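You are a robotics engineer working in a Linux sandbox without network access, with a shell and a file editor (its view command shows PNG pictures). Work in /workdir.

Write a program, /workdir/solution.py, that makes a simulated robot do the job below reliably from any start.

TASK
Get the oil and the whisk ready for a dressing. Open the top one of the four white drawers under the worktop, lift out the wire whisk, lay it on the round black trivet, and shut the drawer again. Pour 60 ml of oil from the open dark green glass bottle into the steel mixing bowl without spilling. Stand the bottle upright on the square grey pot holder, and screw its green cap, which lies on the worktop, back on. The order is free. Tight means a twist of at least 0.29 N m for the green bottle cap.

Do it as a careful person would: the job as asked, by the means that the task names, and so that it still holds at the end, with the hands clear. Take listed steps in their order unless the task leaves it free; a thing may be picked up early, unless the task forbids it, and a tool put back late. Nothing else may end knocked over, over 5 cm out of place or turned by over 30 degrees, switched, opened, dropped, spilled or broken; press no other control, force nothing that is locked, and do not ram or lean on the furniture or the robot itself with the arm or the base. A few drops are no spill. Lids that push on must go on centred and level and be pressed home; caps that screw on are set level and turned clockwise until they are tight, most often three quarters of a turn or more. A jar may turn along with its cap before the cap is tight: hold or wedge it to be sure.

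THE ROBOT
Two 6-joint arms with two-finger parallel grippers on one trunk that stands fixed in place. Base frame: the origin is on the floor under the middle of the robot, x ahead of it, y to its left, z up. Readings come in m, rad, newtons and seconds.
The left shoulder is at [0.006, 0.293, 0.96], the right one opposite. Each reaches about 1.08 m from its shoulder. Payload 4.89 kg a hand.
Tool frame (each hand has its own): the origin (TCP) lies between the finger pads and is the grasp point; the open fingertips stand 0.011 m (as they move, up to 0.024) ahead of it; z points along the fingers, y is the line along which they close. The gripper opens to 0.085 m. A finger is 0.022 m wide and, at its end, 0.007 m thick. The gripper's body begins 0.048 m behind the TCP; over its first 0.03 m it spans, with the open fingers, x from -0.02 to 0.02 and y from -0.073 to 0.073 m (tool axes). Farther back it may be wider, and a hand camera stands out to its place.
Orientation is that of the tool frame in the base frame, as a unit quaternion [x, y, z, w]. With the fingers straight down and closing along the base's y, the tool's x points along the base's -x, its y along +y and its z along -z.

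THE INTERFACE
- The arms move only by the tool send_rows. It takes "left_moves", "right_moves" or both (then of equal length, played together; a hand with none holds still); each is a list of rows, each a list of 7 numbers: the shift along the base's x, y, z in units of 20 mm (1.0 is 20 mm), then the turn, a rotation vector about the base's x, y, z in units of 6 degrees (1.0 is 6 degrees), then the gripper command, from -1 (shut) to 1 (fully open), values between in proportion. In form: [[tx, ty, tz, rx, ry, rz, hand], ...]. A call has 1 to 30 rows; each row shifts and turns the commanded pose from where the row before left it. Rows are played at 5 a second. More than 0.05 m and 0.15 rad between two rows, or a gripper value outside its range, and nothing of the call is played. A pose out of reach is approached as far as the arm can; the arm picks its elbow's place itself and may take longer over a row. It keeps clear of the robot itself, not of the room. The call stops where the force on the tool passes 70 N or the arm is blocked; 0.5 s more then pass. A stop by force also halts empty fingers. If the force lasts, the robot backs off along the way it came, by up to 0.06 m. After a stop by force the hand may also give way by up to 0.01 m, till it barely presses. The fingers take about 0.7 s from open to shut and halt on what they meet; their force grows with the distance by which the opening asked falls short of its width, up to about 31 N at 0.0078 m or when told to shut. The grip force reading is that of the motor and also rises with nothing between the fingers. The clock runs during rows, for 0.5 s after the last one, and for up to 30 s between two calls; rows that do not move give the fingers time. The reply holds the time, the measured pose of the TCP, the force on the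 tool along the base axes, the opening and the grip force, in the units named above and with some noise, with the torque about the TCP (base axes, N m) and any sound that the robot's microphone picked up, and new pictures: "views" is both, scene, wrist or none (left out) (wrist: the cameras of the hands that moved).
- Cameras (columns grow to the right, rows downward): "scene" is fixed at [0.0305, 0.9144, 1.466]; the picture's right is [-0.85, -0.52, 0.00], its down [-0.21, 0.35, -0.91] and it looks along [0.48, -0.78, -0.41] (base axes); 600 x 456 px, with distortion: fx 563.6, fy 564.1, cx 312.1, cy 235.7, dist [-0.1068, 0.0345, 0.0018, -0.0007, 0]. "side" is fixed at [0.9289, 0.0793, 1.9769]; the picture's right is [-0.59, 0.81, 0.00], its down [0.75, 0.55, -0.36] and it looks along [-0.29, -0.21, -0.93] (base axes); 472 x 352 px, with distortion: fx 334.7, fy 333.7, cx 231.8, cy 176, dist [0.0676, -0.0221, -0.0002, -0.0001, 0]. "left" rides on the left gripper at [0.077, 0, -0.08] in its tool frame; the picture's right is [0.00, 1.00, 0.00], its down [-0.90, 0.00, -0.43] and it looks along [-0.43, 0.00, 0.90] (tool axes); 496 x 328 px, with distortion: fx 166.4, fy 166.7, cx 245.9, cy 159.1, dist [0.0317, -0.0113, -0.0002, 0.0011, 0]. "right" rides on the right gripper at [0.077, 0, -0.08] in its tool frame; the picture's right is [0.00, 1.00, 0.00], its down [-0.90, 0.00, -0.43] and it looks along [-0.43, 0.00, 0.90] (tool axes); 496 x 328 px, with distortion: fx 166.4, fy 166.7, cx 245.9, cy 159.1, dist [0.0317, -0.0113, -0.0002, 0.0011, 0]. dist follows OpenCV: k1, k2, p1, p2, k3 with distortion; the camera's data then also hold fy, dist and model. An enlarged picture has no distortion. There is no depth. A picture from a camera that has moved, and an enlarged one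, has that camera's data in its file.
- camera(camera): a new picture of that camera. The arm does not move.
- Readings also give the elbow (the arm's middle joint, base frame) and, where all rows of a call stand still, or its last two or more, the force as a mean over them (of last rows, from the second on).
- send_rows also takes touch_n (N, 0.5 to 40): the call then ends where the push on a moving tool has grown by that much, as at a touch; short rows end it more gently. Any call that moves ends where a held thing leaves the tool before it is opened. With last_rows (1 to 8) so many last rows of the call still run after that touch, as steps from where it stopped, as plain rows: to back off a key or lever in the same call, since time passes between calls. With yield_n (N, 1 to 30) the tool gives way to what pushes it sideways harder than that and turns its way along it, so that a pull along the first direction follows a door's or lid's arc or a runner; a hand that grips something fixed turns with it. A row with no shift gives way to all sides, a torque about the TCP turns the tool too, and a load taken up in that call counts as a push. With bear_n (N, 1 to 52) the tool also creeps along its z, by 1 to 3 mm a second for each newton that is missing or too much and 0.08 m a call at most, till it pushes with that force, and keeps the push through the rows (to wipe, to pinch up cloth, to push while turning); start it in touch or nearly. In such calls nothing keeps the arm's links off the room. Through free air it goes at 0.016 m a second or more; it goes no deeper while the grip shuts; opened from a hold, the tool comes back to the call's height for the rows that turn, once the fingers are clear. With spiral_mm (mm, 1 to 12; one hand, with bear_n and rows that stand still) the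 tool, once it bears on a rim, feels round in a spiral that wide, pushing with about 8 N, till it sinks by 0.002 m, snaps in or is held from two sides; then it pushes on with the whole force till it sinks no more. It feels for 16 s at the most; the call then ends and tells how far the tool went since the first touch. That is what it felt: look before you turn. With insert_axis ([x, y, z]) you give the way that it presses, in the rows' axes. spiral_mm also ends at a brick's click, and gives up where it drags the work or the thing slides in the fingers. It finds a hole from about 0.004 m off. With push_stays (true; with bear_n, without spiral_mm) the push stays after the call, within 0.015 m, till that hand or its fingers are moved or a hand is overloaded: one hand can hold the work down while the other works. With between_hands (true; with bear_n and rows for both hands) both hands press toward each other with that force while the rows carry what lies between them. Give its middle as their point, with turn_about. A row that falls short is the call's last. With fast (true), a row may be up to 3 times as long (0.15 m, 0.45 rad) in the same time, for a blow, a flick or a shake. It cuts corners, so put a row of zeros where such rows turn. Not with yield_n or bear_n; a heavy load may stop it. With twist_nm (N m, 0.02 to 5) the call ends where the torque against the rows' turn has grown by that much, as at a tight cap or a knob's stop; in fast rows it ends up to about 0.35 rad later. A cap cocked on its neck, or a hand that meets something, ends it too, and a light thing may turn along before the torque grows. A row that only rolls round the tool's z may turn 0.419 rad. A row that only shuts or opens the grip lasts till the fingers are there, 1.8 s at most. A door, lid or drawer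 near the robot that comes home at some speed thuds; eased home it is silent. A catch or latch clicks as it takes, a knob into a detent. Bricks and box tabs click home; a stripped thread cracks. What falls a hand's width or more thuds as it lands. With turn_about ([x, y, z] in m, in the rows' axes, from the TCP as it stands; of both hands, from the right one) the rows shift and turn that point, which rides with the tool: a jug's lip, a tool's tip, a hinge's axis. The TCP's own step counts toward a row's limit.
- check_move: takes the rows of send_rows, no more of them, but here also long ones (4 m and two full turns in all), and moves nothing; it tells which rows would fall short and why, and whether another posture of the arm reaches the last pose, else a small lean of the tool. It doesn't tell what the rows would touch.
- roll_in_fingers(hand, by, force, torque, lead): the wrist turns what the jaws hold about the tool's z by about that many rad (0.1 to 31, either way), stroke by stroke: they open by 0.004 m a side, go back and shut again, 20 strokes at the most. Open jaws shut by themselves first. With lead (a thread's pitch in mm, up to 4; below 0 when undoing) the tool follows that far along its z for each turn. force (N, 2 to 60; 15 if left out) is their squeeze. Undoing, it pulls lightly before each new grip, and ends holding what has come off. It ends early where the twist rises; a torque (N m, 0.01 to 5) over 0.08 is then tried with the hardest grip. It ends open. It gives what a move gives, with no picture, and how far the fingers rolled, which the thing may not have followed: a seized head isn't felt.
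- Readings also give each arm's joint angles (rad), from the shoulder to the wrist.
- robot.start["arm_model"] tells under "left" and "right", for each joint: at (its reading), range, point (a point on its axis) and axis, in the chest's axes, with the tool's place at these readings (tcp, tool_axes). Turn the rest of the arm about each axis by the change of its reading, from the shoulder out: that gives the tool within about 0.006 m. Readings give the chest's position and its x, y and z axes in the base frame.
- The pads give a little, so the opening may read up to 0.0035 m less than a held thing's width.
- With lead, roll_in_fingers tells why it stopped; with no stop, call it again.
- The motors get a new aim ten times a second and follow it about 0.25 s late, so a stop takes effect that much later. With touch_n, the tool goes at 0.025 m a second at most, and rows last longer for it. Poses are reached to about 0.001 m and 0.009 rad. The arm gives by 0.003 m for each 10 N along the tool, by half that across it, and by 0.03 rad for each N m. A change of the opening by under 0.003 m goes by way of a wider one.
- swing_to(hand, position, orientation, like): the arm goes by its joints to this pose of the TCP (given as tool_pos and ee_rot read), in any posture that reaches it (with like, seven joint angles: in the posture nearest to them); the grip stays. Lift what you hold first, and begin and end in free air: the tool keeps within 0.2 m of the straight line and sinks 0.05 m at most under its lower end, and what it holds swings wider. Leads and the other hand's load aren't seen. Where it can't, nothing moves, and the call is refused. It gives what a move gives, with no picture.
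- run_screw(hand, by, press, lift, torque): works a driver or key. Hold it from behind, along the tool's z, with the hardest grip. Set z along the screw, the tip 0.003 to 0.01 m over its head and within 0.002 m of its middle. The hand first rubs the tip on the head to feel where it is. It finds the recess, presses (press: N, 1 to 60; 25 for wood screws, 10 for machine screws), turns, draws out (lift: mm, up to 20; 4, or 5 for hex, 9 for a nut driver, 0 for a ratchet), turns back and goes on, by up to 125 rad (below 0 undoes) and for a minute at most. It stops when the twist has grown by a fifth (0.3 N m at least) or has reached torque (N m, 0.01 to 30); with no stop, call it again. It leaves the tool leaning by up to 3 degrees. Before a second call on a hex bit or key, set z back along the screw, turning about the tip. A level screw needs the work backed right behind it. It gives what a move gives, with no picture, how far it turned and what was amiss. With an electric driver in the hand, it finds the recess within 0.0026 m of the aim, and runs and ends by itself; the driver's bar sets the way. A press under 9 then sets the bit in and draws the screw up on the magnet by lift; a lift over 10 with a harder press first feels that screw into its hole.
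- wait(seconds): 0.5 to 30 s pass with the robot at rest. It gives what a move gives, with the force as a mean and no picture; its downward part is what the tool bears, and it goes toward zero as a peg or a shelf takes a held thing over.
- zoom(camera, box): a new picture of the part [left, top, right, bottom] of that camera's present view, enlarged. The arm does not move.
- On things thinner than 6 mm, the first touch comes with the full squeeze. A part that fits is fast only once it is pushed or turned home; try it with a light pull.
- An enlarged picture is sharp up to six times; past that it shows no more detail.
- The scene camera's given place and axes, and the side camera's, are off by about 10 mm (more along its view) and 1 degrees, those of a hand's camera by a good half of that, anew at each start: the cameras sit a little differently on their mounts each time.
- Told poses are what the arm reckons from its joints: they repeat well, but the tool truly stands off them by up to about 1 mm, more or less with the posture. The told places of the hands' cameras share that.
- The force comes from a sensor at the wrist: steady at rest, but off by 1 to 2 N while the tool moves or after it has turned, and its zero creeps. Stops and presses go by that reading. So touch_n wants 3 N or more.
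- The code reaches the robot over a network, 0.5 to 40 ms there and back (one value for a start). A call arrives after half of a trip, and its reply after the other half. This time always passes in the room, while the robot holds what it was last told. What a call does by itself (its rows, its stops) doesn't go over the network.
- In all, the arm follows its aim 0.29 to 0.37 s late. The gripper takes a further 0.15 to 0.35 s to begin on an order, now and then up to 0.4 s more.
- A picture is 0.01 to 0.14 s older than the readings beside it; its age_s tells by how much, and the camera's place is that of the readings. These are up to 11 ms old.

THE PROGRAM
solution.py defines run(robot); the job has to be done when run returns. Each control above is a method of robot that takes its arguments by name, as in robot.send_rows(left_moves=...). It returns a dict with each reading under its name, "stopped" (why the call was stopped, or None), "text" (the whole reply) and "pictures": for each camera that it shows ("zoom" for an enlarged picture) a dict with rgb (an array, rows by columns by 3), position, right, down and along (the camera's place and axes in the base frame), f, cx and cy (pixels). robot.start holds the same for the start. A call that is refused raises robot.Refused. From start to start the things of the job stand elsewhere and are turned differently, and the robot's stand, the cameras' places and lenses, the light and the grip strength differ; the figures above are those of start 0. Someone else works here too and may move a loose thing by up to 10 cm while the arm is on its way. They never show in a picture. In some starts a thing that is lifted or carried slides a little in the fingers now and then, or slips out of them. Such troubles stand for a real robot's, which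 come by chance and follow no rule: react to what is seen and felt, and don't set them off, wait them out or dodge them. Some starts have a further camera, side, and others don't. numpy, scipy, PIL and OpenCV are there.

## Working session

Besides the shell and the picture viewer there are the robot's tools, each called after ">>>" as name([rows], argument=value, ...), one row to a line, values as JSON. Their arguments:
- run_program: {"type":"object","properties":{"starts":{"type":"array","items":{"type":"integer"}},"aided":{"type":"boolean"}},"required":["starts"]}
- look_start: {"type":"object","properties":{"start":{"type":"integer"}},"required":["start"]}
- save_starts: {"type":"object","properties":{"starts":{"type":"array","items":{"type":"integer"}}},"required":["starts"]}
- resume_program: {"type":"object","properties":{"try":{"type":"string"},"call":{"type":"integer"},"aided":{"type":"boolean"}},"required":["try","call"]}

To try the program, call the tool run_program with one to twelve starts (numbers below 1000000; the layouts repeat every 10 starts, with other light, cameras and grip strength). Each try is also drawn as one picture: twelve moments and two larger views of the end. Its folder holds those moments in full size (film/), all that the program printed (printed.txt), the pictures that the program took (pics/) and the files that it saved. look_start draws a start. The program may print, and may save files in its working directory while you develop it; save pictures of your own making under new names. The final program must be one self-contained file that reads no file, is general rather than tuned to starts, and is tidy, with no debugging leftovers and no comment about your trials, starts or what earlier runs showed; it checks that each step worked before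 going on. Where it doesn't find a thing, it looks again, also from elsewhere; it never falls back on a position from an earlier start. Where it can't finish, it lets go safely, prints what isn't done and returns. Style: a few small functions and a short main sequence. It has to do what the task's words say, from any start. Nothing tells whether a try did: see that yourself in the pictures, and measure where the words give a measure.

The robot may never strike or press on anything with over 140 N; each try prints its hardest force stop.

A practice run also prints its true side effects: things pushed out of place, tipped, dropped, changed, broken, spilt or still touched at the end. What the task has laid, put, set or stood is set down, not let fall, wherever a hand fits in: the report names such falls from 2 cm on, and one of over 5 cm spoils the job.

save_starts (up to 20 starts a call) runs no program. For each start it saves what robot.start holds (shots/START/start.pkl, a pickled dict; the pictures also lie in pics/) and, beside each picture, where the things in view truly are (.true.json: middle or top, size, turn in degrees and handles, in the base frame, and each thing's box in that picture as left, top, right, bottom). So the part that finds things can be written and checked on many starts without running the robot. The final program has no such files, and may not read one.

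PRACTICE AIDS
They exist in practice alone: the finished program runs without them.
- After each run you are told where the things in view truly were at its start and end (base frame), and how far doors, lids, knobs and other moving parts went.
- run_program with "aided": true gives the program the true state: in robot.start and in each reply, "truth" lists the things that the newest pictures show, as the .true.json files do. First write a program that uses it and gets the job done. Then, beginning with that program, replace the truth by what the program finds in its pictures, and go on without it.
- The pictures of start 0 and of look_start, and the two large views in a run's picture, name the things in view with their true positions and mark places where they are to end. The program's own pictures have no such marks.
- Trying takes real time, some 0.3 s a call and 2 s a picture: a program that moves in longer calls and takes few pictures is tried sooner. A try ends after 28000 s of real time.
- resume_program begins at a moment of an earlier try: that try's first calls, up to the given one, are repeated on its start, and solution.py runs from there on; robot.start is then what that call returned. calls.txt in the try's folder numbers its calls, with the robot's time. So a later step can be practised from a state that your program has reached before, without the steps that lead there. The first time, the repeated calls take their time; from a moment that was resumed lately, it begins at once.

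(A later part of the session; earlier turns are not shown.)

```bash
cd /workdir/dev; cat arm.py cell.py main0.py dbg.py
```

```text
class Arm:
    def __init__(self, cell, hand):
        self.cell, self.hand, self.mount = cell, hand, MOUNT
        self.opening, self.way_out = OPEN, []
        self.held, self.load, self.origin = None, NO_LOAD, []
        self.told_mount = inv(self.pose) @ View(cell.robot.start["pictures"][hand]).frame

    def read(self, name):
        return np.array(self.cell.state[f"{self.hand}_{name}"])

    @property
    def joints(self):
        return np.delete(self.read("joint angles"), 2)

    @property
    def pose(self):
        return pose(self.read("tool_pos"), fk(self.hand, self.joints)[0][0, :3, :3])

    @property
    def other(self):
        return next(arm for arm in self.cell.arms if arm is not self)

    def balls(self, q, load=None, opening=None):
        """Centres, for each posture, and radii of balls that cover the arm, the hand and its load."""
        T, links = fk(self.hand, q)
        tool = np.vstack([hand_balls(max(self.opening, self.read("width")) if opening is None else opening), self.load if load is None else load])
        centres = [np.linspace(links[:, a], links[:, b], n, axis=1) for a, b, n, _ in LINKS]
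        centres.append(T[:, None, :3, 3] + np.einsum("nij,kj->nki", T[:, :3, :3], tool[:, :3]))
        return np.concatenate(centres, 1), np.concatenate([[r] * n for _, _, n, r in LINKS] + [tool[:, 3]])

    def swept(self, poses=None, **shape):
        """The same balls in one list, for the arm as it stands or for all of these poses."""
        centres, radii = self.balls(self.joints if poses is None else ik(self.hand, poses), **shape)
        return centres.reshape(-1, 3), np.tile(radii, len(centres))

    def clearances(self, q, ignore=(), extra=(), other=None, **shape):
        """For each posture the gap to the room and to the other arm, as it stands or as the given balls."""
        centres, radii = self.balls(q, **shape)
        theirs, sizes = other or self.other.swept()
        gaps = [distance_to(o, centres) for name, blocks in dict(self.cell.obstacles, extra=extra).items() if name not in ignore for o in blocks]
        gaps.append((cdist(centres.reshape(-1, 3), theirs) - sizes - 0.01).min(1).reshape(len(centres), -1))
        return np.min(gaps - radii, (0, 2))

    def eases(self, poses, **options):
        """How comfortably the arm takes each pose, in metres to spare; below zero where it can't."""
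        q = ik(self.hand, poses)
        return np.nan_to_num(np.minimum(self.clearances(q, **options), 0.005 + 0.1 * leeway(q)), nan=-1.0)

    def ease(self, poses, **options):
        """The same for passing through them all."""
        q = ik(self.hand, poses)
        return self.eases(poses, **options).min() if np.abs(np.diff(q, axis=0, prepend=q[:1])).max() < 1.2 else -1.0

    def row(self, shift=(0, 0, 0), spin=(0, 0, 0)):
        return [*(np.array(shift) / 0.02).tolist(), *(np.degrees(spin) / 6).tolist(), float(2 * self.opening / OPEN - 1)]

    def play(self, rows, **options):
        """Send the rows; tell whether the touch or twist that was asked for ended them."""
        for k in range(0, len(rows), 30):
            reply = self.cell.call("send_rows", **{self.hand + "_moves": rows[k:k + 30]}, **options)
            felt = "asked" in (reply["stopped"] or "")
            if self.held and self.read("width") < 0.003:
                lost, self.held, self.load, self.origin, self.way_out = self.held, None, NO_LOAD, [], []
                raise Trouble(f"the {lost} slipped out of the {self.hand} hand")
            if reply["stopped"] and not felt or "out of reach" in reply["text"]:
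                raise Trouble(f"the {self.hand} arm fell short: {reply['stopped'] or 'out of reach'}")
            if felt:
                return True
        return False

    def follow(self, path, speed, **options):
        stops = paced(path, speed)
        return self.play([self.row(*difference(A, B)) for A, B in zip(stops, stops[1:])], **options)

    def move(self, *poses, speed=0.1, **options):
        return self.follow(line(self.pose, *poses), speed, **options)

    def grip(self, opening):
        self.opening = opening
        self.play([self.row()])
        return float(self.read("width"))

    def route(self, goal, upright=False):
        """A path of poses to the goal that keeps off the room and the other arm, or None."""
        start, end = self.joints, ik(self.hand, goal)[0]
        if np.isnan(end).any():
            return None
        first, last = self.clearances(np.array([start, end])) - 0.002
        rng = np.random.default_rng(0)
        for spread in np.linspace(0, 1, 400) if last > -0.01 else ():
            path = upright_path(self.hand, self.pose, goal, rng, spread) if upright else joint_path(self.hand, start, end, rng, spread)
            q = ik(self.hand, path[1:])
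            if np.abs(np.diff(q, axis=0, prepend=[start])).max() < 0.5:
                needed = np.minimum(first + 0.03 * np.abs(q - start).max(1), last + 0.03 * np.abs(q - end).max(1))
                if np.all(self.clearances(q) >= np.minimum(needed, 0.04 - 0.025 * spread)):
                    return [self.pose, *path[1:]]
        return None

    def go(self, *goals, upright=False):
        """Go to the first of the poses to which there is a clear way."""
        for goal in goals[:6]:
            path = self.route(goal, upright)
            if path is not None:
                return self.follow(path, 0.12 if self.held else 0.24)
        raise NoWay(f"the {self.hand} arm finds no clear way")

    def lookouts(self):
        """Poses, up and back, from which the camera overlooks the worktop."""
        at = mirrored(self.hand, pose([0.42, -0.3, 1.36]))[:3, 3]
        x, y, z = placed(self.cell.front, [0.2, 0.22, WORKTOP]) - at
        poses = [tool_pose(at, share * np.arctan2(y, x), np.arctan2(-z, np.hypot(x, y)) + 0.6 - 0.5 * share) for share in (1, 0.8, 0.5, 0)]
        return [T for T in poses if np.isfinite(ik(self.hand, T)).all()]

    @property
    def resting(self):
        return self.swept(self.lookouts()[0], load=NO_LOAD)

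    def park(self):
        self.go(*self.lookouts())
        if self.opening < OPEN:
            self.grip(OPEN)

    def viewpoints(self, points, distances, elevations, azimuths=range(-180, 180, 10), other=None, screens=None):
        """Poses, the best first, from which the points show past the other arm; the first distances and elevations are preferred."""
        target, goals, costs, screens = np.mean(points, 0), [], [], screens or self.other.swept()
        for (i, distance), (j, elevation), azimuth in product(enumerate(distances), enumerate(np.radians(elevations)), np.radians(azimuths)):
            T, sight = tool_pose([0, 0, 0], azimuth, elevation + 0.14), tool_pose([0, 0, 0], azimuth, elevation)[:3, 2]
            hidden = behind(target - distance * sight, points, *screens).mean()
            for roll in np.radians([0, -40, 40, -80, 80]):
                goals.append(turned(moved(T, target - distance * sight - T[:3, :3] @ CAMERA), target, sight, roll))
                costs.append(0.6 * (i + j) + 10 * hidden if hidden < 0.35 else np.nan)
        q = ik(self.hand, goals)
        costs = costs + norm((q - self.joints) * [1, 1, 0.7, 0.5, 0.5, 0.4], axis=1)
        order = np.argsort(costs)[:np.isfinite(costs).sum()]
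        return list(islice((goals[k] for k in order if self.clearances(q[k], other=other) > 0.03), 6))

    def picture(self, box=None):
        reply = self.cell.call("camera", camera=self.hand) if box is None else self.cell.call("zoom", camera=self.hand, box=[int(b) for b in box])
        return View(reply["pictures"][self.hand if box is None else "zoom"], inv(self.told_mount) @ self.mount)

    def lens(self):
        """The camera's model as it stands now, without a new picture."""
        view = View(self.cell.robot.start["pictures"][self.hand])
        view.frame = self.pose @ self.mount
        return view

    def screens(self):
        """Centres and radii of balls round what stands in the camera's way."""
        own, (centres, radii) = np.vstack([hand_balls(self.read("width"))[1:], self.load]), self.other.swept()
        return np.vstack([placed(self.pose, own[:, :3]), centres]), np.concatenate([own[:, 3], radii])

    def sees(self, points):
        lens = self.lens()
        return np.mean(lens.shows(points) & ~behind(lens.eye, points, *self.screens())) > 0.4

    def look(self, points, blanked=True):
        """A picture enlarged on the points, with the arms blanked out."""
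        lens = self.lens()
        size = np.array(lens.rgb.shape[1::-1])
        pixels = np.clip(lens.pixels(points).reshape(-1, 2), 0, size)
        half = size * max(np.max(np.ptp(pixels, axis=0) / size) / 2, 1 / 12)
        middle = np.clip((pixels.max(0) + pixels.min(0)) / 2, half, size - half)
        view = self.picture([*middle - half, *middle + half] if half[0] < 0.45 * size[0] else None)
        if blanked:
            view.blank(*self.screens(), norm(points - view.eye, axis=-1).mean())
        return view

    def seize(self, name, way_in, widths, lift=(), load=NO_LOAD):
        """Feel the way in, shut the fingers on a thing, check its width and lift it."""
        self.way_out, self.spread = [inv(way_in[-1]) @ T for T in way_in[-2::-1]], self.opening
        if self.move(*way_in, speed=0.025, touch_n=10) or not widths[0] < self.grip(0) < widths[1]:
            raise Trouble(f"the {self.hand} hand missed the {name}")
        self.held, self.load = name, load
        self.vacated = self.cell.obstacles.pop(name, [])
        if len(lift):
            self.origin = [way_in[-1], *lift]
            self.move(*lift, speed=0.07)

    def set_down(self, goal):
        """Lower what is held till it is borne, at the latest a little after the goal."""
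        if not self.move(moved(goal, -0.012 * UP), speed=0.014, touch_n=5):
            raise Trouble(f"nothing bears the {self.held}")

    def let_go(self):
        """Open the fingers and draw back the way they came in."""
        if self.held:
            self.cell.obstacles.setdefault(self.held, self.vacated)
        way_out, self.held, self.load, self.origin, self.way_out = self.way_out, None, NO_LOAD, [], []
        if way_out:
            self.grip(self.spread)
            self.move(*[self.pose @ T for T in way_out])

    def put_back(self):
        """Return what is carried to where it was taken."""
        if self.origin:
            self.go(self.origin[-1], upright=True)
            self.move(*self.origin[:0:-1], speed=0.07)
            self.set_down(self.origin[0])
        self.let_go()
        self.park()


class Cell:
    """The two arms and what is known of the room."""

    def __init__(self, robot):
        self.robot, self.state = robot, dict(robot.start)
        self.arms = [Arm(self, "left"), Arm(self, "right")]
        self.front, self.places, self.drawn, self.poured = None, {}, 0.0, 0.0
        self.obstacles = {"robot": [block(np.eye(4), [-0.15, -0.57, 0.72], [0.172, 0.57, 0.812]), column([-0.1, 0, 0], 0.04, 2), column([-0.1, 0, 1.45], 0.13, 1)],
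                          "unseen": [block(np.eye(4), [0.35, -2, 0], [2, 2, 1.18])]}

    def call(self, control, **arguments):
        reply = getattr(self.robot, control)(**arguments)
        self.state.update(reply)
        return reply

    @property
    def free(self):
        return [arm for arm in self.arms if not arm.held]

    def holder(self, name):
        return next((arm for arm in self.arms if arm.held == name), None)

    def furnish(self, F):
        """The furniture, and room for whatever stands on the back of the worktop."""
        self.front = F
        self.obstacles.update(
            worktop=[block(F, [0.012, -0.27, 0.83], [0.8, 1.2, WORKTOP - 0.012]), block(F, [0.012, -0.27, 0.83], [0.03, 1.2, WORKTOP])],
            cupboards=[block(F, [0.03, -0.27, 0], [0.8, 1.2, 0.69]), block(F, [0.03, 0.25, 0], [0.8, 1.2, 0.86])],
            room=[block(F, [0.1, -0.9, 0], [0.8, -0.28, 0.9]), block(F, [0.25, -0.9, 0], [0.8, -0.3, 1]), block(F, [0.8, -2, 0], [1, 2, 3]), block(F, [-2, 1.17, 0], [1, 1.4, 3])],
            clutter=[block(F, [0.3, -0.27, 0.87], [0.8, 1.2, 0.9]), block(F, [0.3, -0.2, 0.87], [0.8, 0.04, 0.945]), block(F, [0.56, -0.27, 0.87], [0.8, 0.08, 1.06])])

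    def draw(self, out):
        """Note how far out the drawer is."""
        self.drawn = out
        self.obstacles["drawer"] = [block(self.front, [0.03 - out, -0.25, 0.69], [0.06 - out, 0.25, 0.83])] + [block(self.front, [0.03 - out, u - 0.01, 0.69], [0.1, u + 0.01, 0.815]) for u in (-0.22, 0.22)]
        self.obstacles["handle"] = [block(self.front, [-0.007 - out, -0.1, 0.75], [0.03 - out, 0.1, 0.77])]

    def put(self, thing, place):
        self.places[thing], self.obstacles[thing.name] = place, thing.columns(place)

    def around(self, place, reach, step):
        return grid(place[:3, 3], (self.front[:3, 0], -reach, reach), (self.front[:3, 1], -reach, reach), step)

    def spot(self, thing, near):
        """How well a thing shows near a place to the free hands, from where they are, and its pose."""
        region = self.around(near, 0.11, 0.11)[..., None, :] + thing.corners
        views = [arm.look(region) for arm in self.free if arm.sees(placed(near, thing.corners))]
        if not views:
            return 0.0, near
        quality, place = thing.find(views, self.front, self.around(near, 0.11, 0.005))
        raised = thing in (BOTTLE, CAP) and HOLDER in self.places and norm((place - self.places[HOLDER])[:2, 3]) < 0.075
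        level = standing(*place[:2, 3], z=WORKTOP + raised * HOLDER_HEIGHT)
        return (quality, place) if np.isclose(place[2, 3], level[2, 3]) else thing.find(views, self.front, self.around(level, 0.04, 0.005))

    def glance(self, thing):
        """A thing's pose, near where it was or else anywhere it may have got to; or None."""
        last = self.places.get(thing)
        found = [(0.2, None) if last is None else max((0.12, None), self.spot(thing, last), key=score_of)]
        if (last is None or found[0][0] < 0.25) and self.free:
            guesses = thing.guesses([arm.look(worktop_grid(self.front)) for arm in self.free], self.front)
            others = [self.spot(thing, guess) for guess in guesses if thing.name not in self.obstacles or norm((guess - last)[:2, 3]) < 0.25]
            found += [other for other in others if other[0] > 0.2]
        return max(found, key=score_of)[1]

    def seek(self, thing, scouts, trust=0.0):
        """Look for a thing from where the hands are, else send the scouts to other places; tell whether it showed.

        If it hasn't moved, only the trusted share of a change in its turn is taken over.
        """
        last, place = self.places.get(thing), self.glance(thing)
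        targets = [last] if thing.name in self.obstacles else [self.front @ standing(0.2, u) for u in (0.2, 0.55, -0.05)]
        for elevations, target, arm in product(((50, 40), (65, 75)), targets, scouts):
            if place is None and (goals := arm.viewpoints(placed(target, thing.corners), (0.5, 0.6, 0.7), elevations)):
                with suppress(NoWay):
                    arm.go(*goals)
                place = self.glance(thing)
                arm.park()
        if place is not None:
            if thing.name in self.obstacles and norm((place - last)[:2, 3]) < 0.015:
                change = (yaw_of(inv(last) @ place) + thing.symmetry / 2) % thing.symmetry - thing.symmetry / 2
                place = pose(place[:3, 3], turn(UP, yaw_of(last) + trust * change))
            self.put(thing, place)
        return place is not None

    def locate(self, thing):
        if not self.seek(thing, self.free):
            raise Trouble(f"the {thing.name} isn't to be seen")
        return self.places[thing]

    def confirm(self, thing, scouts=(), within=0.015):
        """Look again just before acting on a thing, as the plan holds only if little has changed; tell whether it showed."""
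        last, seen = self.places[thing], self.seek(thing, scouts, 0.5)
        if norm((self.places[thing] - last)[:2, 3]) > within:
            raise Trouble(f"the {thing.name} isn't where it was")
        return seen


def ranked(options):
    """The options whose score, the first of their items, is above zero, the best first."""
    return sorted((option for option in options if option[0] > 0), key=score_of, reverse=True)


def best(options, what):
    """The rest of the option with the highest score, if that is above zero."""
    score, *rest = max(options, key=score_of, default=[0])
    log("plan", what, round(score, 4), [getattr(r, "hand", r) for r in rest if np.ndim(r) == 0])
    if score <= 0:
        raise Trouble(f"no arm can {what}")
    return rest


def merit(ease, enough, cost=0.0):
    """A plan's score: none without room to spare, and less for a cost."""
    return (min(ease, enough) - 0.003) * np.exp(-cost)


def recover(cell, keep):
    """Let go of what stands by itself, put back what is carried unless it is to be kept, and take the hands clear."""
    for action, arm in product((Arm.let_go, Arm.put_back), sorted(cell.arms, key=lambda arm: len(arm.origin))):
        if not arm.origin or action is Arm.put_back and arm.held not in keep:
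            with suppress(Trouble, cell.robot.Refused):
                action(arm)


def attempt(cell, step, times=5):
    for left in reversed(range(times)):
        try:
            log("=====", step.__name__)
            step(cell)
            return True
        except (Trouble, cell.robot.Refused) as trouble:
            log("TROUBLE", trouble)
            print(f"{step.__name__}: {trouble}")
            recover(cell, ("whisk", "bottle") if left else ())
    return False


def run(robot):
    cell = Cell(robot)
    seen = attempt(cell, survey, 2)
    done = {"whisk on the trivet": seen and attempt(cell, open_drawer) and attempt(cell, move_whisk),
            "drawer shut": not cell.drawn or attempt(cell, shut_drawer),
            "60 ml of oil in the bowl": seen and attempt(cell, pour_oil),
            "cap screwed tight": seen and attempt(cell, cap_bottle),
            "bottle on the pot holder": seen and attempt(cell, stand_bottle)}
    print("Not done: " + ", ".join(goal for goal in done if not done[goal]) if not all(done.values()) else "Done.")


import pickle, json, time
_logf=open('log.txt','w')
def log(*a,**k): print(*a,file=_logf,flush=True)
np.set_printoptions(precision=4,suppress=True,linewidth=170)
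_call = Cell.call
LOG = []
def _logged(self, control, **a):
    t = time.time()
    r = _call(self, control, **a)
    LOG.append(1)
    if r.get('pictures'):
        pickle.dump({'pictures': r['pictures'], 'args': a, 'state': {k: v for k, v in self.state.items() if k != 'pictures'}}, open(f'call{len(LOG):03d}.pkl', 'wb'))
    if control in ('zoom', 'camera'):
        log(f'#{len(LOG)}', control, a.get('camera'), np.round(a.get('box', [])))
        return r
    h = self.last = a.get('hand') or ('left' if 'left_moves' in a else 'right' if 'right_moves' in a else getattr(self,'last','left'))
    extra = [l for l in r['text'].split('\n') if not l.startswith(('time_s', 'left_', 'right_', 'chest', 'left joints', 'right joints'))]
    log(f'#{len(LOG)}', r.get('time_s'), control[:4], h[0], len(a.get(h + '_moves', [])), *[r.get(f'{h}_{k}') for k in ('tool_pos', 'force', 'wrist_torque', 'width')], r['stopped'] or '', *extra, flush=True)
    return r
Cell.call = _logged
TRUTH = {}
def truth(cell):
    for t in cell.state.get('truth', []): TRUTH[t['name']] = t
    return TRUTH
def true_front(T):
    d = T['top worktop drawer']; a = -unit(d['axis']); h = np.array(d['handles'][0]) + a * d['now']
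    return pose(h * [1, 1, 0], np.column_stack([a, np.cross(UP, a), UP]))
MOCK=False
```

```bash
cd /workdir/dev; cat fit.py mount.py counter.py things.py survey.py
```

```text
def outline(view, parts):
    """Points along the silhouette of convex parts, as weights of their corners, with its normals in the picture.

    A part of two corners is a single edge, with the outside on its left.
    """
    flat = view.pixels(np.vstack(parts))
    ends = np.cumsum([len(part) for part in parts])
    weights, normals, owners, hulls = [], [], [], []
    for k, end in enumerate(ends):
        first = end - len(parts[k])
        hull = first + cv2.convexHull(flat[first:end].astype(np.float32), returnPoints=False)[:, 0]
        a, b = (hull, np.roll(hull, -1)) if end - first > 2 else np.array([[first], [first + 1]])
        along = np.concatenate([[0], np.cumsum(norm(flat[b] - flat[a], axis=1))])
        count = int(np.clip(along[-1] / 2, 4, 300))
        share, side = np.modf(np.interp((np.arange(count) + 0.3) / count * along[-1], along, np.arange(len(along))))
        side, out = side.astype(int), unit((flat[b] - flat[a] + 1e-9) @ [[0, -1], [1, 0]])
        weights.append((1 - share)[:, None] * np.eye(ends[-1])[a[side]] + share[:, None] * np.eye(ends[-1])[b[side]])
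        normals.append(out[side])
        owners += [k] * count
        hulls.append((out, np.sum(out * flat[a], 1)))
    weights, normals = np.vstack(weights), np.vstack(normals)
    free = np.ones(len(weights), bool)
    for k, (out, offsets) in enumerate(hulls):
        if len(out) > 2:
            free &= (np.array(owners) == k) | ((weights @ flat @ out.T - offsets).max(1) > 1)
    return weights[free], normals[free]


def edges_across(view, pixels, normals, reach):
    """How far along each normal the clearest edge lies, and how clear it is."""
    steps = np.arange(-reach - 2, reach + 2.1, 0.25)
    at = (pixels[:, None] + steps[:, None] * normals[:, None]).astype(np.float32)
    profiles = cv2.remap(view.rgb, at, None, cv2.INTER_LINEAR, borderValue=[np.nan] * 3)
    inside = np.isfinite(profiles).all((1, 2))
    profiles = np.nan_to_num(profiles) * inside[:, None, None]
    slopes = ndimage.gaussian_filter(profiles / np.sqrt(profiles.mean(1, keepdims=True) + 10), (1.2, 3, 0), order=(0, 1, 0), mode="nearest")
    slopes = 4 * norm(slopes, axis=2)
    peaks = (slopes >= np.roll(slopes, 1, 1)) & (slopes >= np.roll(slopes, -1, 1)) & (np.abs(steps) <= reach)
    best = (slopes * peaks * np.exp(-0.5 * (steps / (reach + 2)) ** 2)).argmax(1)
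    before, peak, after = (slopes[np.arange(len(best)), best + k] * (best > 0) for k in (-1, 0, 1))
    return steps[best] + 0.125 * (after - before) / (2 * peak - before - after + 1e-9), np.clip(peak / 0.6 - 0.3, 0, 1)


def traced(view, shape, values, doubt):
    """The visible silhouette: its pixels, its normals and how the pixels shift with each value."""
    parts = shape(values)
    weights, normals = outline(view, parts)
    seen = view.shows(weights @ np.vstack(parts))
    pixels, *others = (view.pixels(weights[seen] @ np.vstack(shape(values + 0.01 * step))) for step in [0, *np.diag(doubt)])
    return pixels, normals[seen], 100 * np.stack(others - pixels, -1)


def search(views, marks, shape, values, doubt):
    """The values, within about twice the doubt, for which the marks fall off most across the silhouette, and by how much."""
    rng = np.random.default_rng(0)
    for spread in (2, 0.7, 0.2):
        tries, falls = rng.uniform(-spread, spread, (1200, len(values))), [np.zeros((1200, 1))]
        for view, mark in zip(views, marks):
            pixels, normals, shifts = traced(view, shape, np.array(values), doubt)
            if len(pixels):
                width = 1 + 0.05 * spread * norm(shifts) / len(pixels) ** 0.5
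                slopes = np.dstack(np.gradient(blur(np.nan_to_num(mark), width))[::-1])
                slopes = cv2.remap(slopes, (pixels + np.moveaxis(shifts @ tries.T, 2, 0)).astype(np.float32), None, cv2.INTER_LINEAR)
                falls.append(np.tanh(-5 * width * np.einsum("tni,ni->tn", slopes, normals)))
        scores = np.hstack(falls).mean(1)
        values = values + doubt * tries[scores.argmax()]
    return values, scores.max()


def fit(views, shape, start, doubt):
    """The values for which the shape's silhouette lies on the pictures' edges, and the share of it that does."""
    start, doubt = np.array(start, float), np.array(doubt, float)
    values = start
    for reach in (3, 3, 2, 2):
        traces = [traced(view, shape, values, doubt) for view in views]
        slopes = np.vstack([np.einsum("ni,nij->nj", normals, shifts) for _, normals, shifts in traces])
        if len(slopes) < 12:
            return values, 0.0
        offsets, clarity = np.hstack([edges_across(view, *trace[:2], reach) for view, trace in zip(views, traces) if len(trace[0])])
        step = np.zeros(len(values))
        for scale in (reach / 2, reach / 4, reach / 4):
            trust = clarity / (scale + (offsets - slopes @ step) ** 2 / scale) ** 2
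            step = np.linalg.solve(slopes.T * trust @ slopes + np.eye(len(step)), slopes.T @ (trust * offsets) - (values - start) / doubt)
        values = values + doubt * step
    return values, np.mean(clarity * (np.abs(offsets - slopes @ step) < 1.2))


def find_circles(view, near, circles, reach):
    """The centre, within reach of the given one, that lays the points of level circles on the picture's edges, and how well."""
    image, across = blur(np.sqrt(view.rgb), 1), norm(near - view.eye) / view.focal[0] * 1.5 * unit(circles * [1, 1, 0])
    for reach, step in ((reach, 0.0005), (np.minimum(reach, 0.0012), 0.00015)):
        centres = near + np.array(list(product(*(np.arange(-r, r + 1e-9, step) for r in reach))))
        inner, outer = (view.sample(centres[:, None] + circles + side * across, image) for side in (-1, 1))
        scores = np.nan_to_num(np.tanh(norm(outer - inner, axis=2))).mean(1)
        near = centres[scores.argmax()]
    return near, scores.max()


GRIPPER_EDGES = np.reshape([[10.1, 43.53, 8.23, 10.32, 48.54, 8.03], [-5, 43, 10.83, 5, 43, 10.83],
                            [-11.29, 42.98, -24, -11.43, 43.05, 3], [6.99, 56.28, -12.02, 6.94, 56.35, -22.02],
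                            [7.13, 61.5, -31.9, 7.11, 65.52, -33.33], [11.95, 73.93, -45.15, 11.82, 72.4, -58.38],
                            [10.08, 10.31, -49.1, 10.06, 14.81, -49.1]], (-1, 2, 3)) / 1000


def find_mount(whole, halves):
    """Where the camera truly sits on the hand, from the outline of the open gripper, and how well that fits."""
    mount = lambda x: MOUNT @ pose(x[:3], turn(x[3:], 1))

    def gripper(x):
        seems = whole.frame @ inv(mount(x))
        return [placed(seems, edge[::side] * [1, side, 1]) for side in (-1, 1) for edge in GRIPPER_EDGES]

    shifted = lambda shift: gripper([*shift, 0, 0, 0])
    shift, _ = max((search([whole], [-whole.light], shifted, [0, 0, z], [0.007, 0.007, 0.003]) for z in np.linspace(-0.016, 0.016, 5)), key=itemgetter(1))
    x, _ = search(halves, [-half.light for half in halves], gripper, [*shift, 0, 0, 0], [0.0004] * 3 + [0.005] * 3)
    x, share = fit(halves, gripper, x, [0.004] * 3 + [0.02] * 3)
    return mount(x), share


WORKTOP, HANDLE = 0.87, 0.762


def standing(x, y, yaw=0.0, z=WORKTOP):
    return pose([x, y, z], turn(UP, yaw))


def ring(radius, z, square=0.0, count=32):
    """A level circle, or a square of that half side more with the circle for its corners."""
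    angles = (np.arange(count) + 0.5) * 2 * np.pi / count
    around = np.column_stack([np.cos(angles), np.sin(angles), 0 * angles])
    return radius * around + square * np.sign(around) + z * UP


def worktop_grid(F):
    return placed(F, grid(WORKTOP * UP, ([1, 0, 0], 0.02, 0.7), ([0, 1, 0], -0.25, 1.0), 0.01))


def front_shape(x):
    """The worktop's edge and the joint beside the drawers."""
    faces = [product([0.0135], [-0.25, 0.7], [0.834, 0.8675]), product([0.03], [0.244, 0.251], [0.3, 0.8])]
    return [placed(standing(*x, z=0), list(face)) for face in faces]


def find_front(view):
    """The frame of the cupboards' front, under the middle of the drawers' handles, and how clearly it shows."""
    light = view.light
    depths, lengths, azimuths = np.arange(0.25, 1.1, 0.006), np.arange(-1.2, 1.2, 0.01), np.radians(np.arange(-90, 91, 1.5))
    scores = []
    for azimuth in azimuths:
        edge = depths[:, None, None] * heading(azimuth) + lengths[::3, None] * heading(azimuth + np.pi / 2) + 0.83 * UP
        under, below, over = (view.sample(edge + z * UP, light) for z in (-0.025, -0.14, 0.02))
        scores.append(np.nansum(np.clip(np.minimum(under, below) - over, -0.1, 0.8), 1) * (depths > view.eye @ heading(azimuth) + 0.1))
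    i, j = np.unravel_index(np.argmax(scores), np.shape(scores))
    feet = (depths[j] - 0.012) * heading(azimuths[i]) + lengths[:, None] * heading(azimuths[i] + np.pi / 2)
    strips = np.array([view.sample(feet[:, None] + (HANDLE - 0.135 * k + np.linspace(-0.04, 0.04, 21))[:, None] * UP, light) for k in range(4)])
    barred = np.nan_to_num(np.clip(strips.std(2), 0, 0.1), nan=0.03).mean(0)
    foot = feet[np.convolve(barred, np.repeat([-1, 1, 1, -1], 10)[1:], "same").argmax()]
    return np.array([*foot[:2], azimuths[i]]), np.max(scores) * 0.03 / 0.8


def tints(view, F):
    """Lightness, redness and blueness, each against those of the bare blue worktop, whose sheen changes smoothly across the picture."""
    logs = np.log(blur(view.rgb, 0.7) + 8) @ np.array([[1, 1, 1], [3, -3, 0], [0, -3, 3]]).T / 3
    y, x = np.indices(logs.shape[:2]) / len(logs) - 0.6
    terms = np.dstack([x ** 0, x, y, x * x, x * y, y * y])
    samples = view.sample(worktop_grid(F)[:40], np.dstack([logs, terms]))
    values, A = np.hsplit(samples[np.isfinite(samples[..., 0])], [3])
    if len(values) < 50:
        return logs * np.nan
    bare = np.median(values[values[:, 2] >= np.median(values[:, 2])], 0)
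    for _ in range(4):
        trust = np.exp(-0.5 * np.sum(((values - bare) / [0.25, 0.06, 0.1]) ** 2, 1)) + 1e-9
        sheen = np.linalg.solve(A.T * trust @ A + 3e-4 * trust.sum() * np.diag([0, 1, 1, 1, 1, 1]), A.T * trust @ values)
        bare = A @ sheen
    return logs - np.clip(terms @ sheen, *np.percentile(bare[trust >= trust.max() / 2], [3, 97], axis=0))


def solid(*rings):
    return np.vstack([ring(*r) for r in rings])


def disc(width):
    return cv2.getStructuringElement(cv2.MORPH_ELLIPSE, [int(width / 2) * 2 + 1] * 2)


class Thing:
    """A kind of thing on the worktop: its convex parts, its tint, how far off its edge that tint is sure, and the turn that leaves it the same."""

    def __init__(self, name, parts, tint, spread, margin, symmetry=1):
        self.name, self.parts, self.tint, self.spread, self.margin = name, parts, tint, spread, margin
        self.corners, self.symmetry = np.vstack(parts), np.radians(symmetry)

    def columns(self, place):
        return [column(place[:3, 3], norm(part[:, :2], axis=1).max(), part[:, 2].max()) for part in self.parts]

    def marks(self, view, F, feet):
        """How much each pixel has the thing's tint, with gaps a finger wide filled in."""
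        marks = np.exp(-0.5 * np.sum(((tints(view, F) - self.tint) / self.spread) ** 2, 2))
        return cv2.morphologyEx(np.nan_to_num(marks), cv2.MORPH_CLOSE, disc(0.018 * view.focal[0] / norm(feet.mean((0, 1)) - view.eye))) + 0 * marks

    def likeness(self, views, marks, feet):
        """For a grid of places, by how much the marks would fall off across its silhouette."""
        falls = []
        for view, mark in zip(views, marks):
            weights, normals = outline(view, [feet.mean((0, 1)) + part for part in self.parts])
            some = np.linspace(0, len(weights) - 1, 60).astype(int)
            edge, out = feet[..., None, :] + weights[some] @ self.corners, self.margin * normals[some] @ view.frame[:3, :2].T
            falls.append(view.sample(edge - out, mark) - view.sample(edge + out, mark))
        falls = np.concatenate(falls, 2)
        return np.nansum(falls, 2) / np.maximum(np.isfinite(falls).sum(2), 0.7 * falls.shape[2])

    def guesses(self, views, F):
        """The three likeliest places on the whole worktop."""
        feet = worktop_grid(F)
        scores = self.likeness(views, [self.marks(view, F, feet) for view in views], feet)
        peaks = (scores == ndimage.maximum_filter(scores, 17)) & (scores > max(0.1, 0.45 * scores.max()))
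        return [pose(foot) for foot in feet[peaks][np.argsort(-scores[peaks])[:3]]]

    def find(self, views, F, feet):
        """How well it shows near one of a grid of places, and its pose there."""
        marks = [self.marks(view, F, feet) for view in views]
        scores = self.likeness(views, marks, feet) * np.all(placed(inv(F), feet)[..., :2] > [0.02, -0.25], 2)
        x, y, z = feet.reshape(-1, 3)[scores.argmax()]
        shape = lambda values: [placed(standing(*values, z), part) for part in self.parts]
        starts = [search(views, marks, shape, [x, y, yaw], [0.01, 0.01, 0.07]) for yaw in np.arange(0, self.symmetry, 0.27)]
        fits = [fit(views, shape, start, [0.004, 0.004, 0.1]) for start, _ in sorted(starts, key=lambda start: -start[1])[:3]]
        values, share = max(fits, key=itemgetter(1))
        log(self.name, len(views), round(scores.max(), 2), round(share, 2), values, round(max(s[1] for s in starts), 2))
        return scores.max() * share, standing(*values, z)


BOTTLE_HEIGHT, HOLDER_HEIGHT, TRIVET_HEIGHT = 0.293, 0.0105, 0.018
BODY = solid((0.015, 0.002, 0.0192), (0.015, 0.2007, 0.0192), (0.0254, 0.2085, 0.0072), (0.0157, 0.229))
BOTTLE = Thing("bottle", [BODY, solid((0.0138, 0.229), (0.0135, 0.2918))], (-0.72, -0.04, -0.4), (0.35, 0.1, 0.17), 0.009, 90)
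CAP = Thing("cap", [solid((0.0163, 0), (0.0163, 0.0217))], (0, -0.22, -0.4), (0.5, 0.12, 0.18), 0.007)
BOWL = Thing("bowl", [solid((0.11, 0.1035), (0.11, 0.105))], (0.6, 0.07, -0.28), (0.4, 0.08, 0.12), 0.01)
HOLDER = Thing("pot holder", [ring(0.031, 0.016, (0.0475, 0.0405, 0))], (0.8, 0.05, -0.23), (0.25, 0.06, 0.11), 0.018, 180)
TRIVET = Thing("trivet", [solid((0.0896, 0.012), (0.0896, 0.018))], (-0.3, 0.05, -0.13), (0.22, 0.04, 0.09), 0.012)

FINE = 0.002
WHISK_PROFILE = np.array([[-0.135, 0.01], [-0.02, 0.01], [-0.018, 0.006], [0.06, 0.023], [0.098, 0.028], [0.125, 0.022], [0.143, 0.008]])


def whisk_axis(x):
    """Points along the whisk as it lies on a level; its own x runs from its middle towards the wires."""
    return np.multiply.outer(x, [1, 0, 0.07]) + 0.0195 * UP


def whisk_marks(view, F, floor):
    """How much each point of a floor looks like the whisk: light on the worktop, dark and finely lined in the white drawer."""
    points = floor + 0.02 * UP
    light = view.sample(points, blur(view.light, 0.6))
    seen = np.isfinite(light)
    if floor[0, 0, 2] >= WORKTOP:
        marks = np.clip(view.sample(points, cv2.dilate(tints(view, F) @ [4, 0, -2], disc(3))) - 0.7, 0, 1)
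    else:
        light = light[tuple(ndimage.distance_transform_edt(~seen, return_distances=False, return_indices=True))]
        lined = view.sample(points, blur(np.abs(blur(view.light, 0.7) - blur(view.light, 1.6)), 0.8))
        marks = np.clip([cv2.morphologyEx(light, cv2.MORPH_BLACKHAT, disc(17)) / 0.15 - 0.3, (lined - 2 * np.nanmedian(lined)) / 0.02], 0, 1).mean(0)
    marks = cv2.morphologyEx(cv2.morphologyEx(np.nan_to_num(marks), cv2.MORPH_CLOSE, disc(8)), cv2.MORPH_OPEN, disc(8))
    return seen * (marks - 0.3)


def find_whisk(view, F, floor):
    """How well the whisk shows on a floor, given as a fine grid, and its pose."""
    marks, offsets, found = whisk_marks(view, F, floor), grid(np.zeros(3), (F[:3, 0], -0.17, 0.17), (F[:3, 1], -0.17, 0.17), FINE), []
    for yaw in np.radians(range(0, 360, 2)):
        inside = np.abs(offsets @ heading(yaw + np.pi / 2)) < np.interp(offsets @ heading(yaw), *WHISK_PROFILE.T, left=-1, right=-1)
        around = cv2.dilate(np.uint8(inside), disc(16)) - inside
        scores = cv2.filter2D(marks, -1, inside / inside.sum() - around / around.sum(), borderType=cv2.BORDER_CONSTANT)
        found.append((scores.max(), pose(floor.reshape(-1, 3)[scores.argmax()], turn(UP, yaw))))
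    log("whisk", *max(found, key=score_of)[:1], max(found, key=score_of)[1][:3, 3], np.degrees(yaw_of(max(found, key=score_of)[1])))
    return max(found, key=score_of)


def calibrate(arm):
    """Find the camera's mount with the fingers against the wall."""
    for azimuth, pitch in ((0.3, 0.87), (-0.2, 0.75), (0.7, 0.65)):
        arm.go(mirrored(arm.hand, tool_pose([0.42, -0.3, 1.38], azimuth, pitch)))
        arm.cell.call("wait", seconds=0.5)
        whole = arm.picture()
        height, width = whole.rgb.shape[:2]
        mount, share = find_mount(whole, [arm.picture([left, height / 2, left + width / 2, height]) for left in (0, width / 2)])
        log("mount", share, difference(MOUNT, mount))
        if share > 0.85:
            arm.mount = mount
            return
    raise Trouble(f"the {arm.hand} camera doesn't show its fingers clearly")


def find_counter(cell):
    for azimuth in (None, 0.8, -0.3):
        for arm in cell.arms if azimuth else ():
            arm.go(mirrored(arm.hand, tool_pose([0.36, -0.42, 1.38], azimuth, 0.95)))
        rough, length, arm = max(((*find_front(arm.picture()), arm) for arm in cell.arms), key=lambda f: f[1])
        view = arm.look(np.vstack(front_shape(rough)))
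        if length > 0.4:
            values, _ = search([view], [-view.light], front_shape, rough, [0.01, 0.012, 0.03])
            values, share = fit([view], front_shape, values, [0.01, 0.01, 0.03])
            log("front", rough, length, values, share)
            if share > 0.75:
                return standing(*values, z=0)
    raise Trouble("the drawers aren't to be seen")


def survey(cell):
    for arm in cell.arms:
        calibrate(arm)
    cell.furnish(find_counter(cell))
    cell.draw(0.0)
    for arm in cell.arms:
        arm.park()
    for thing in (HOLDER, BOTTLE, BOWL, TRIVET, CAP):
        cell.locate(thing)
    del cell.obstacles["unseen"]
```

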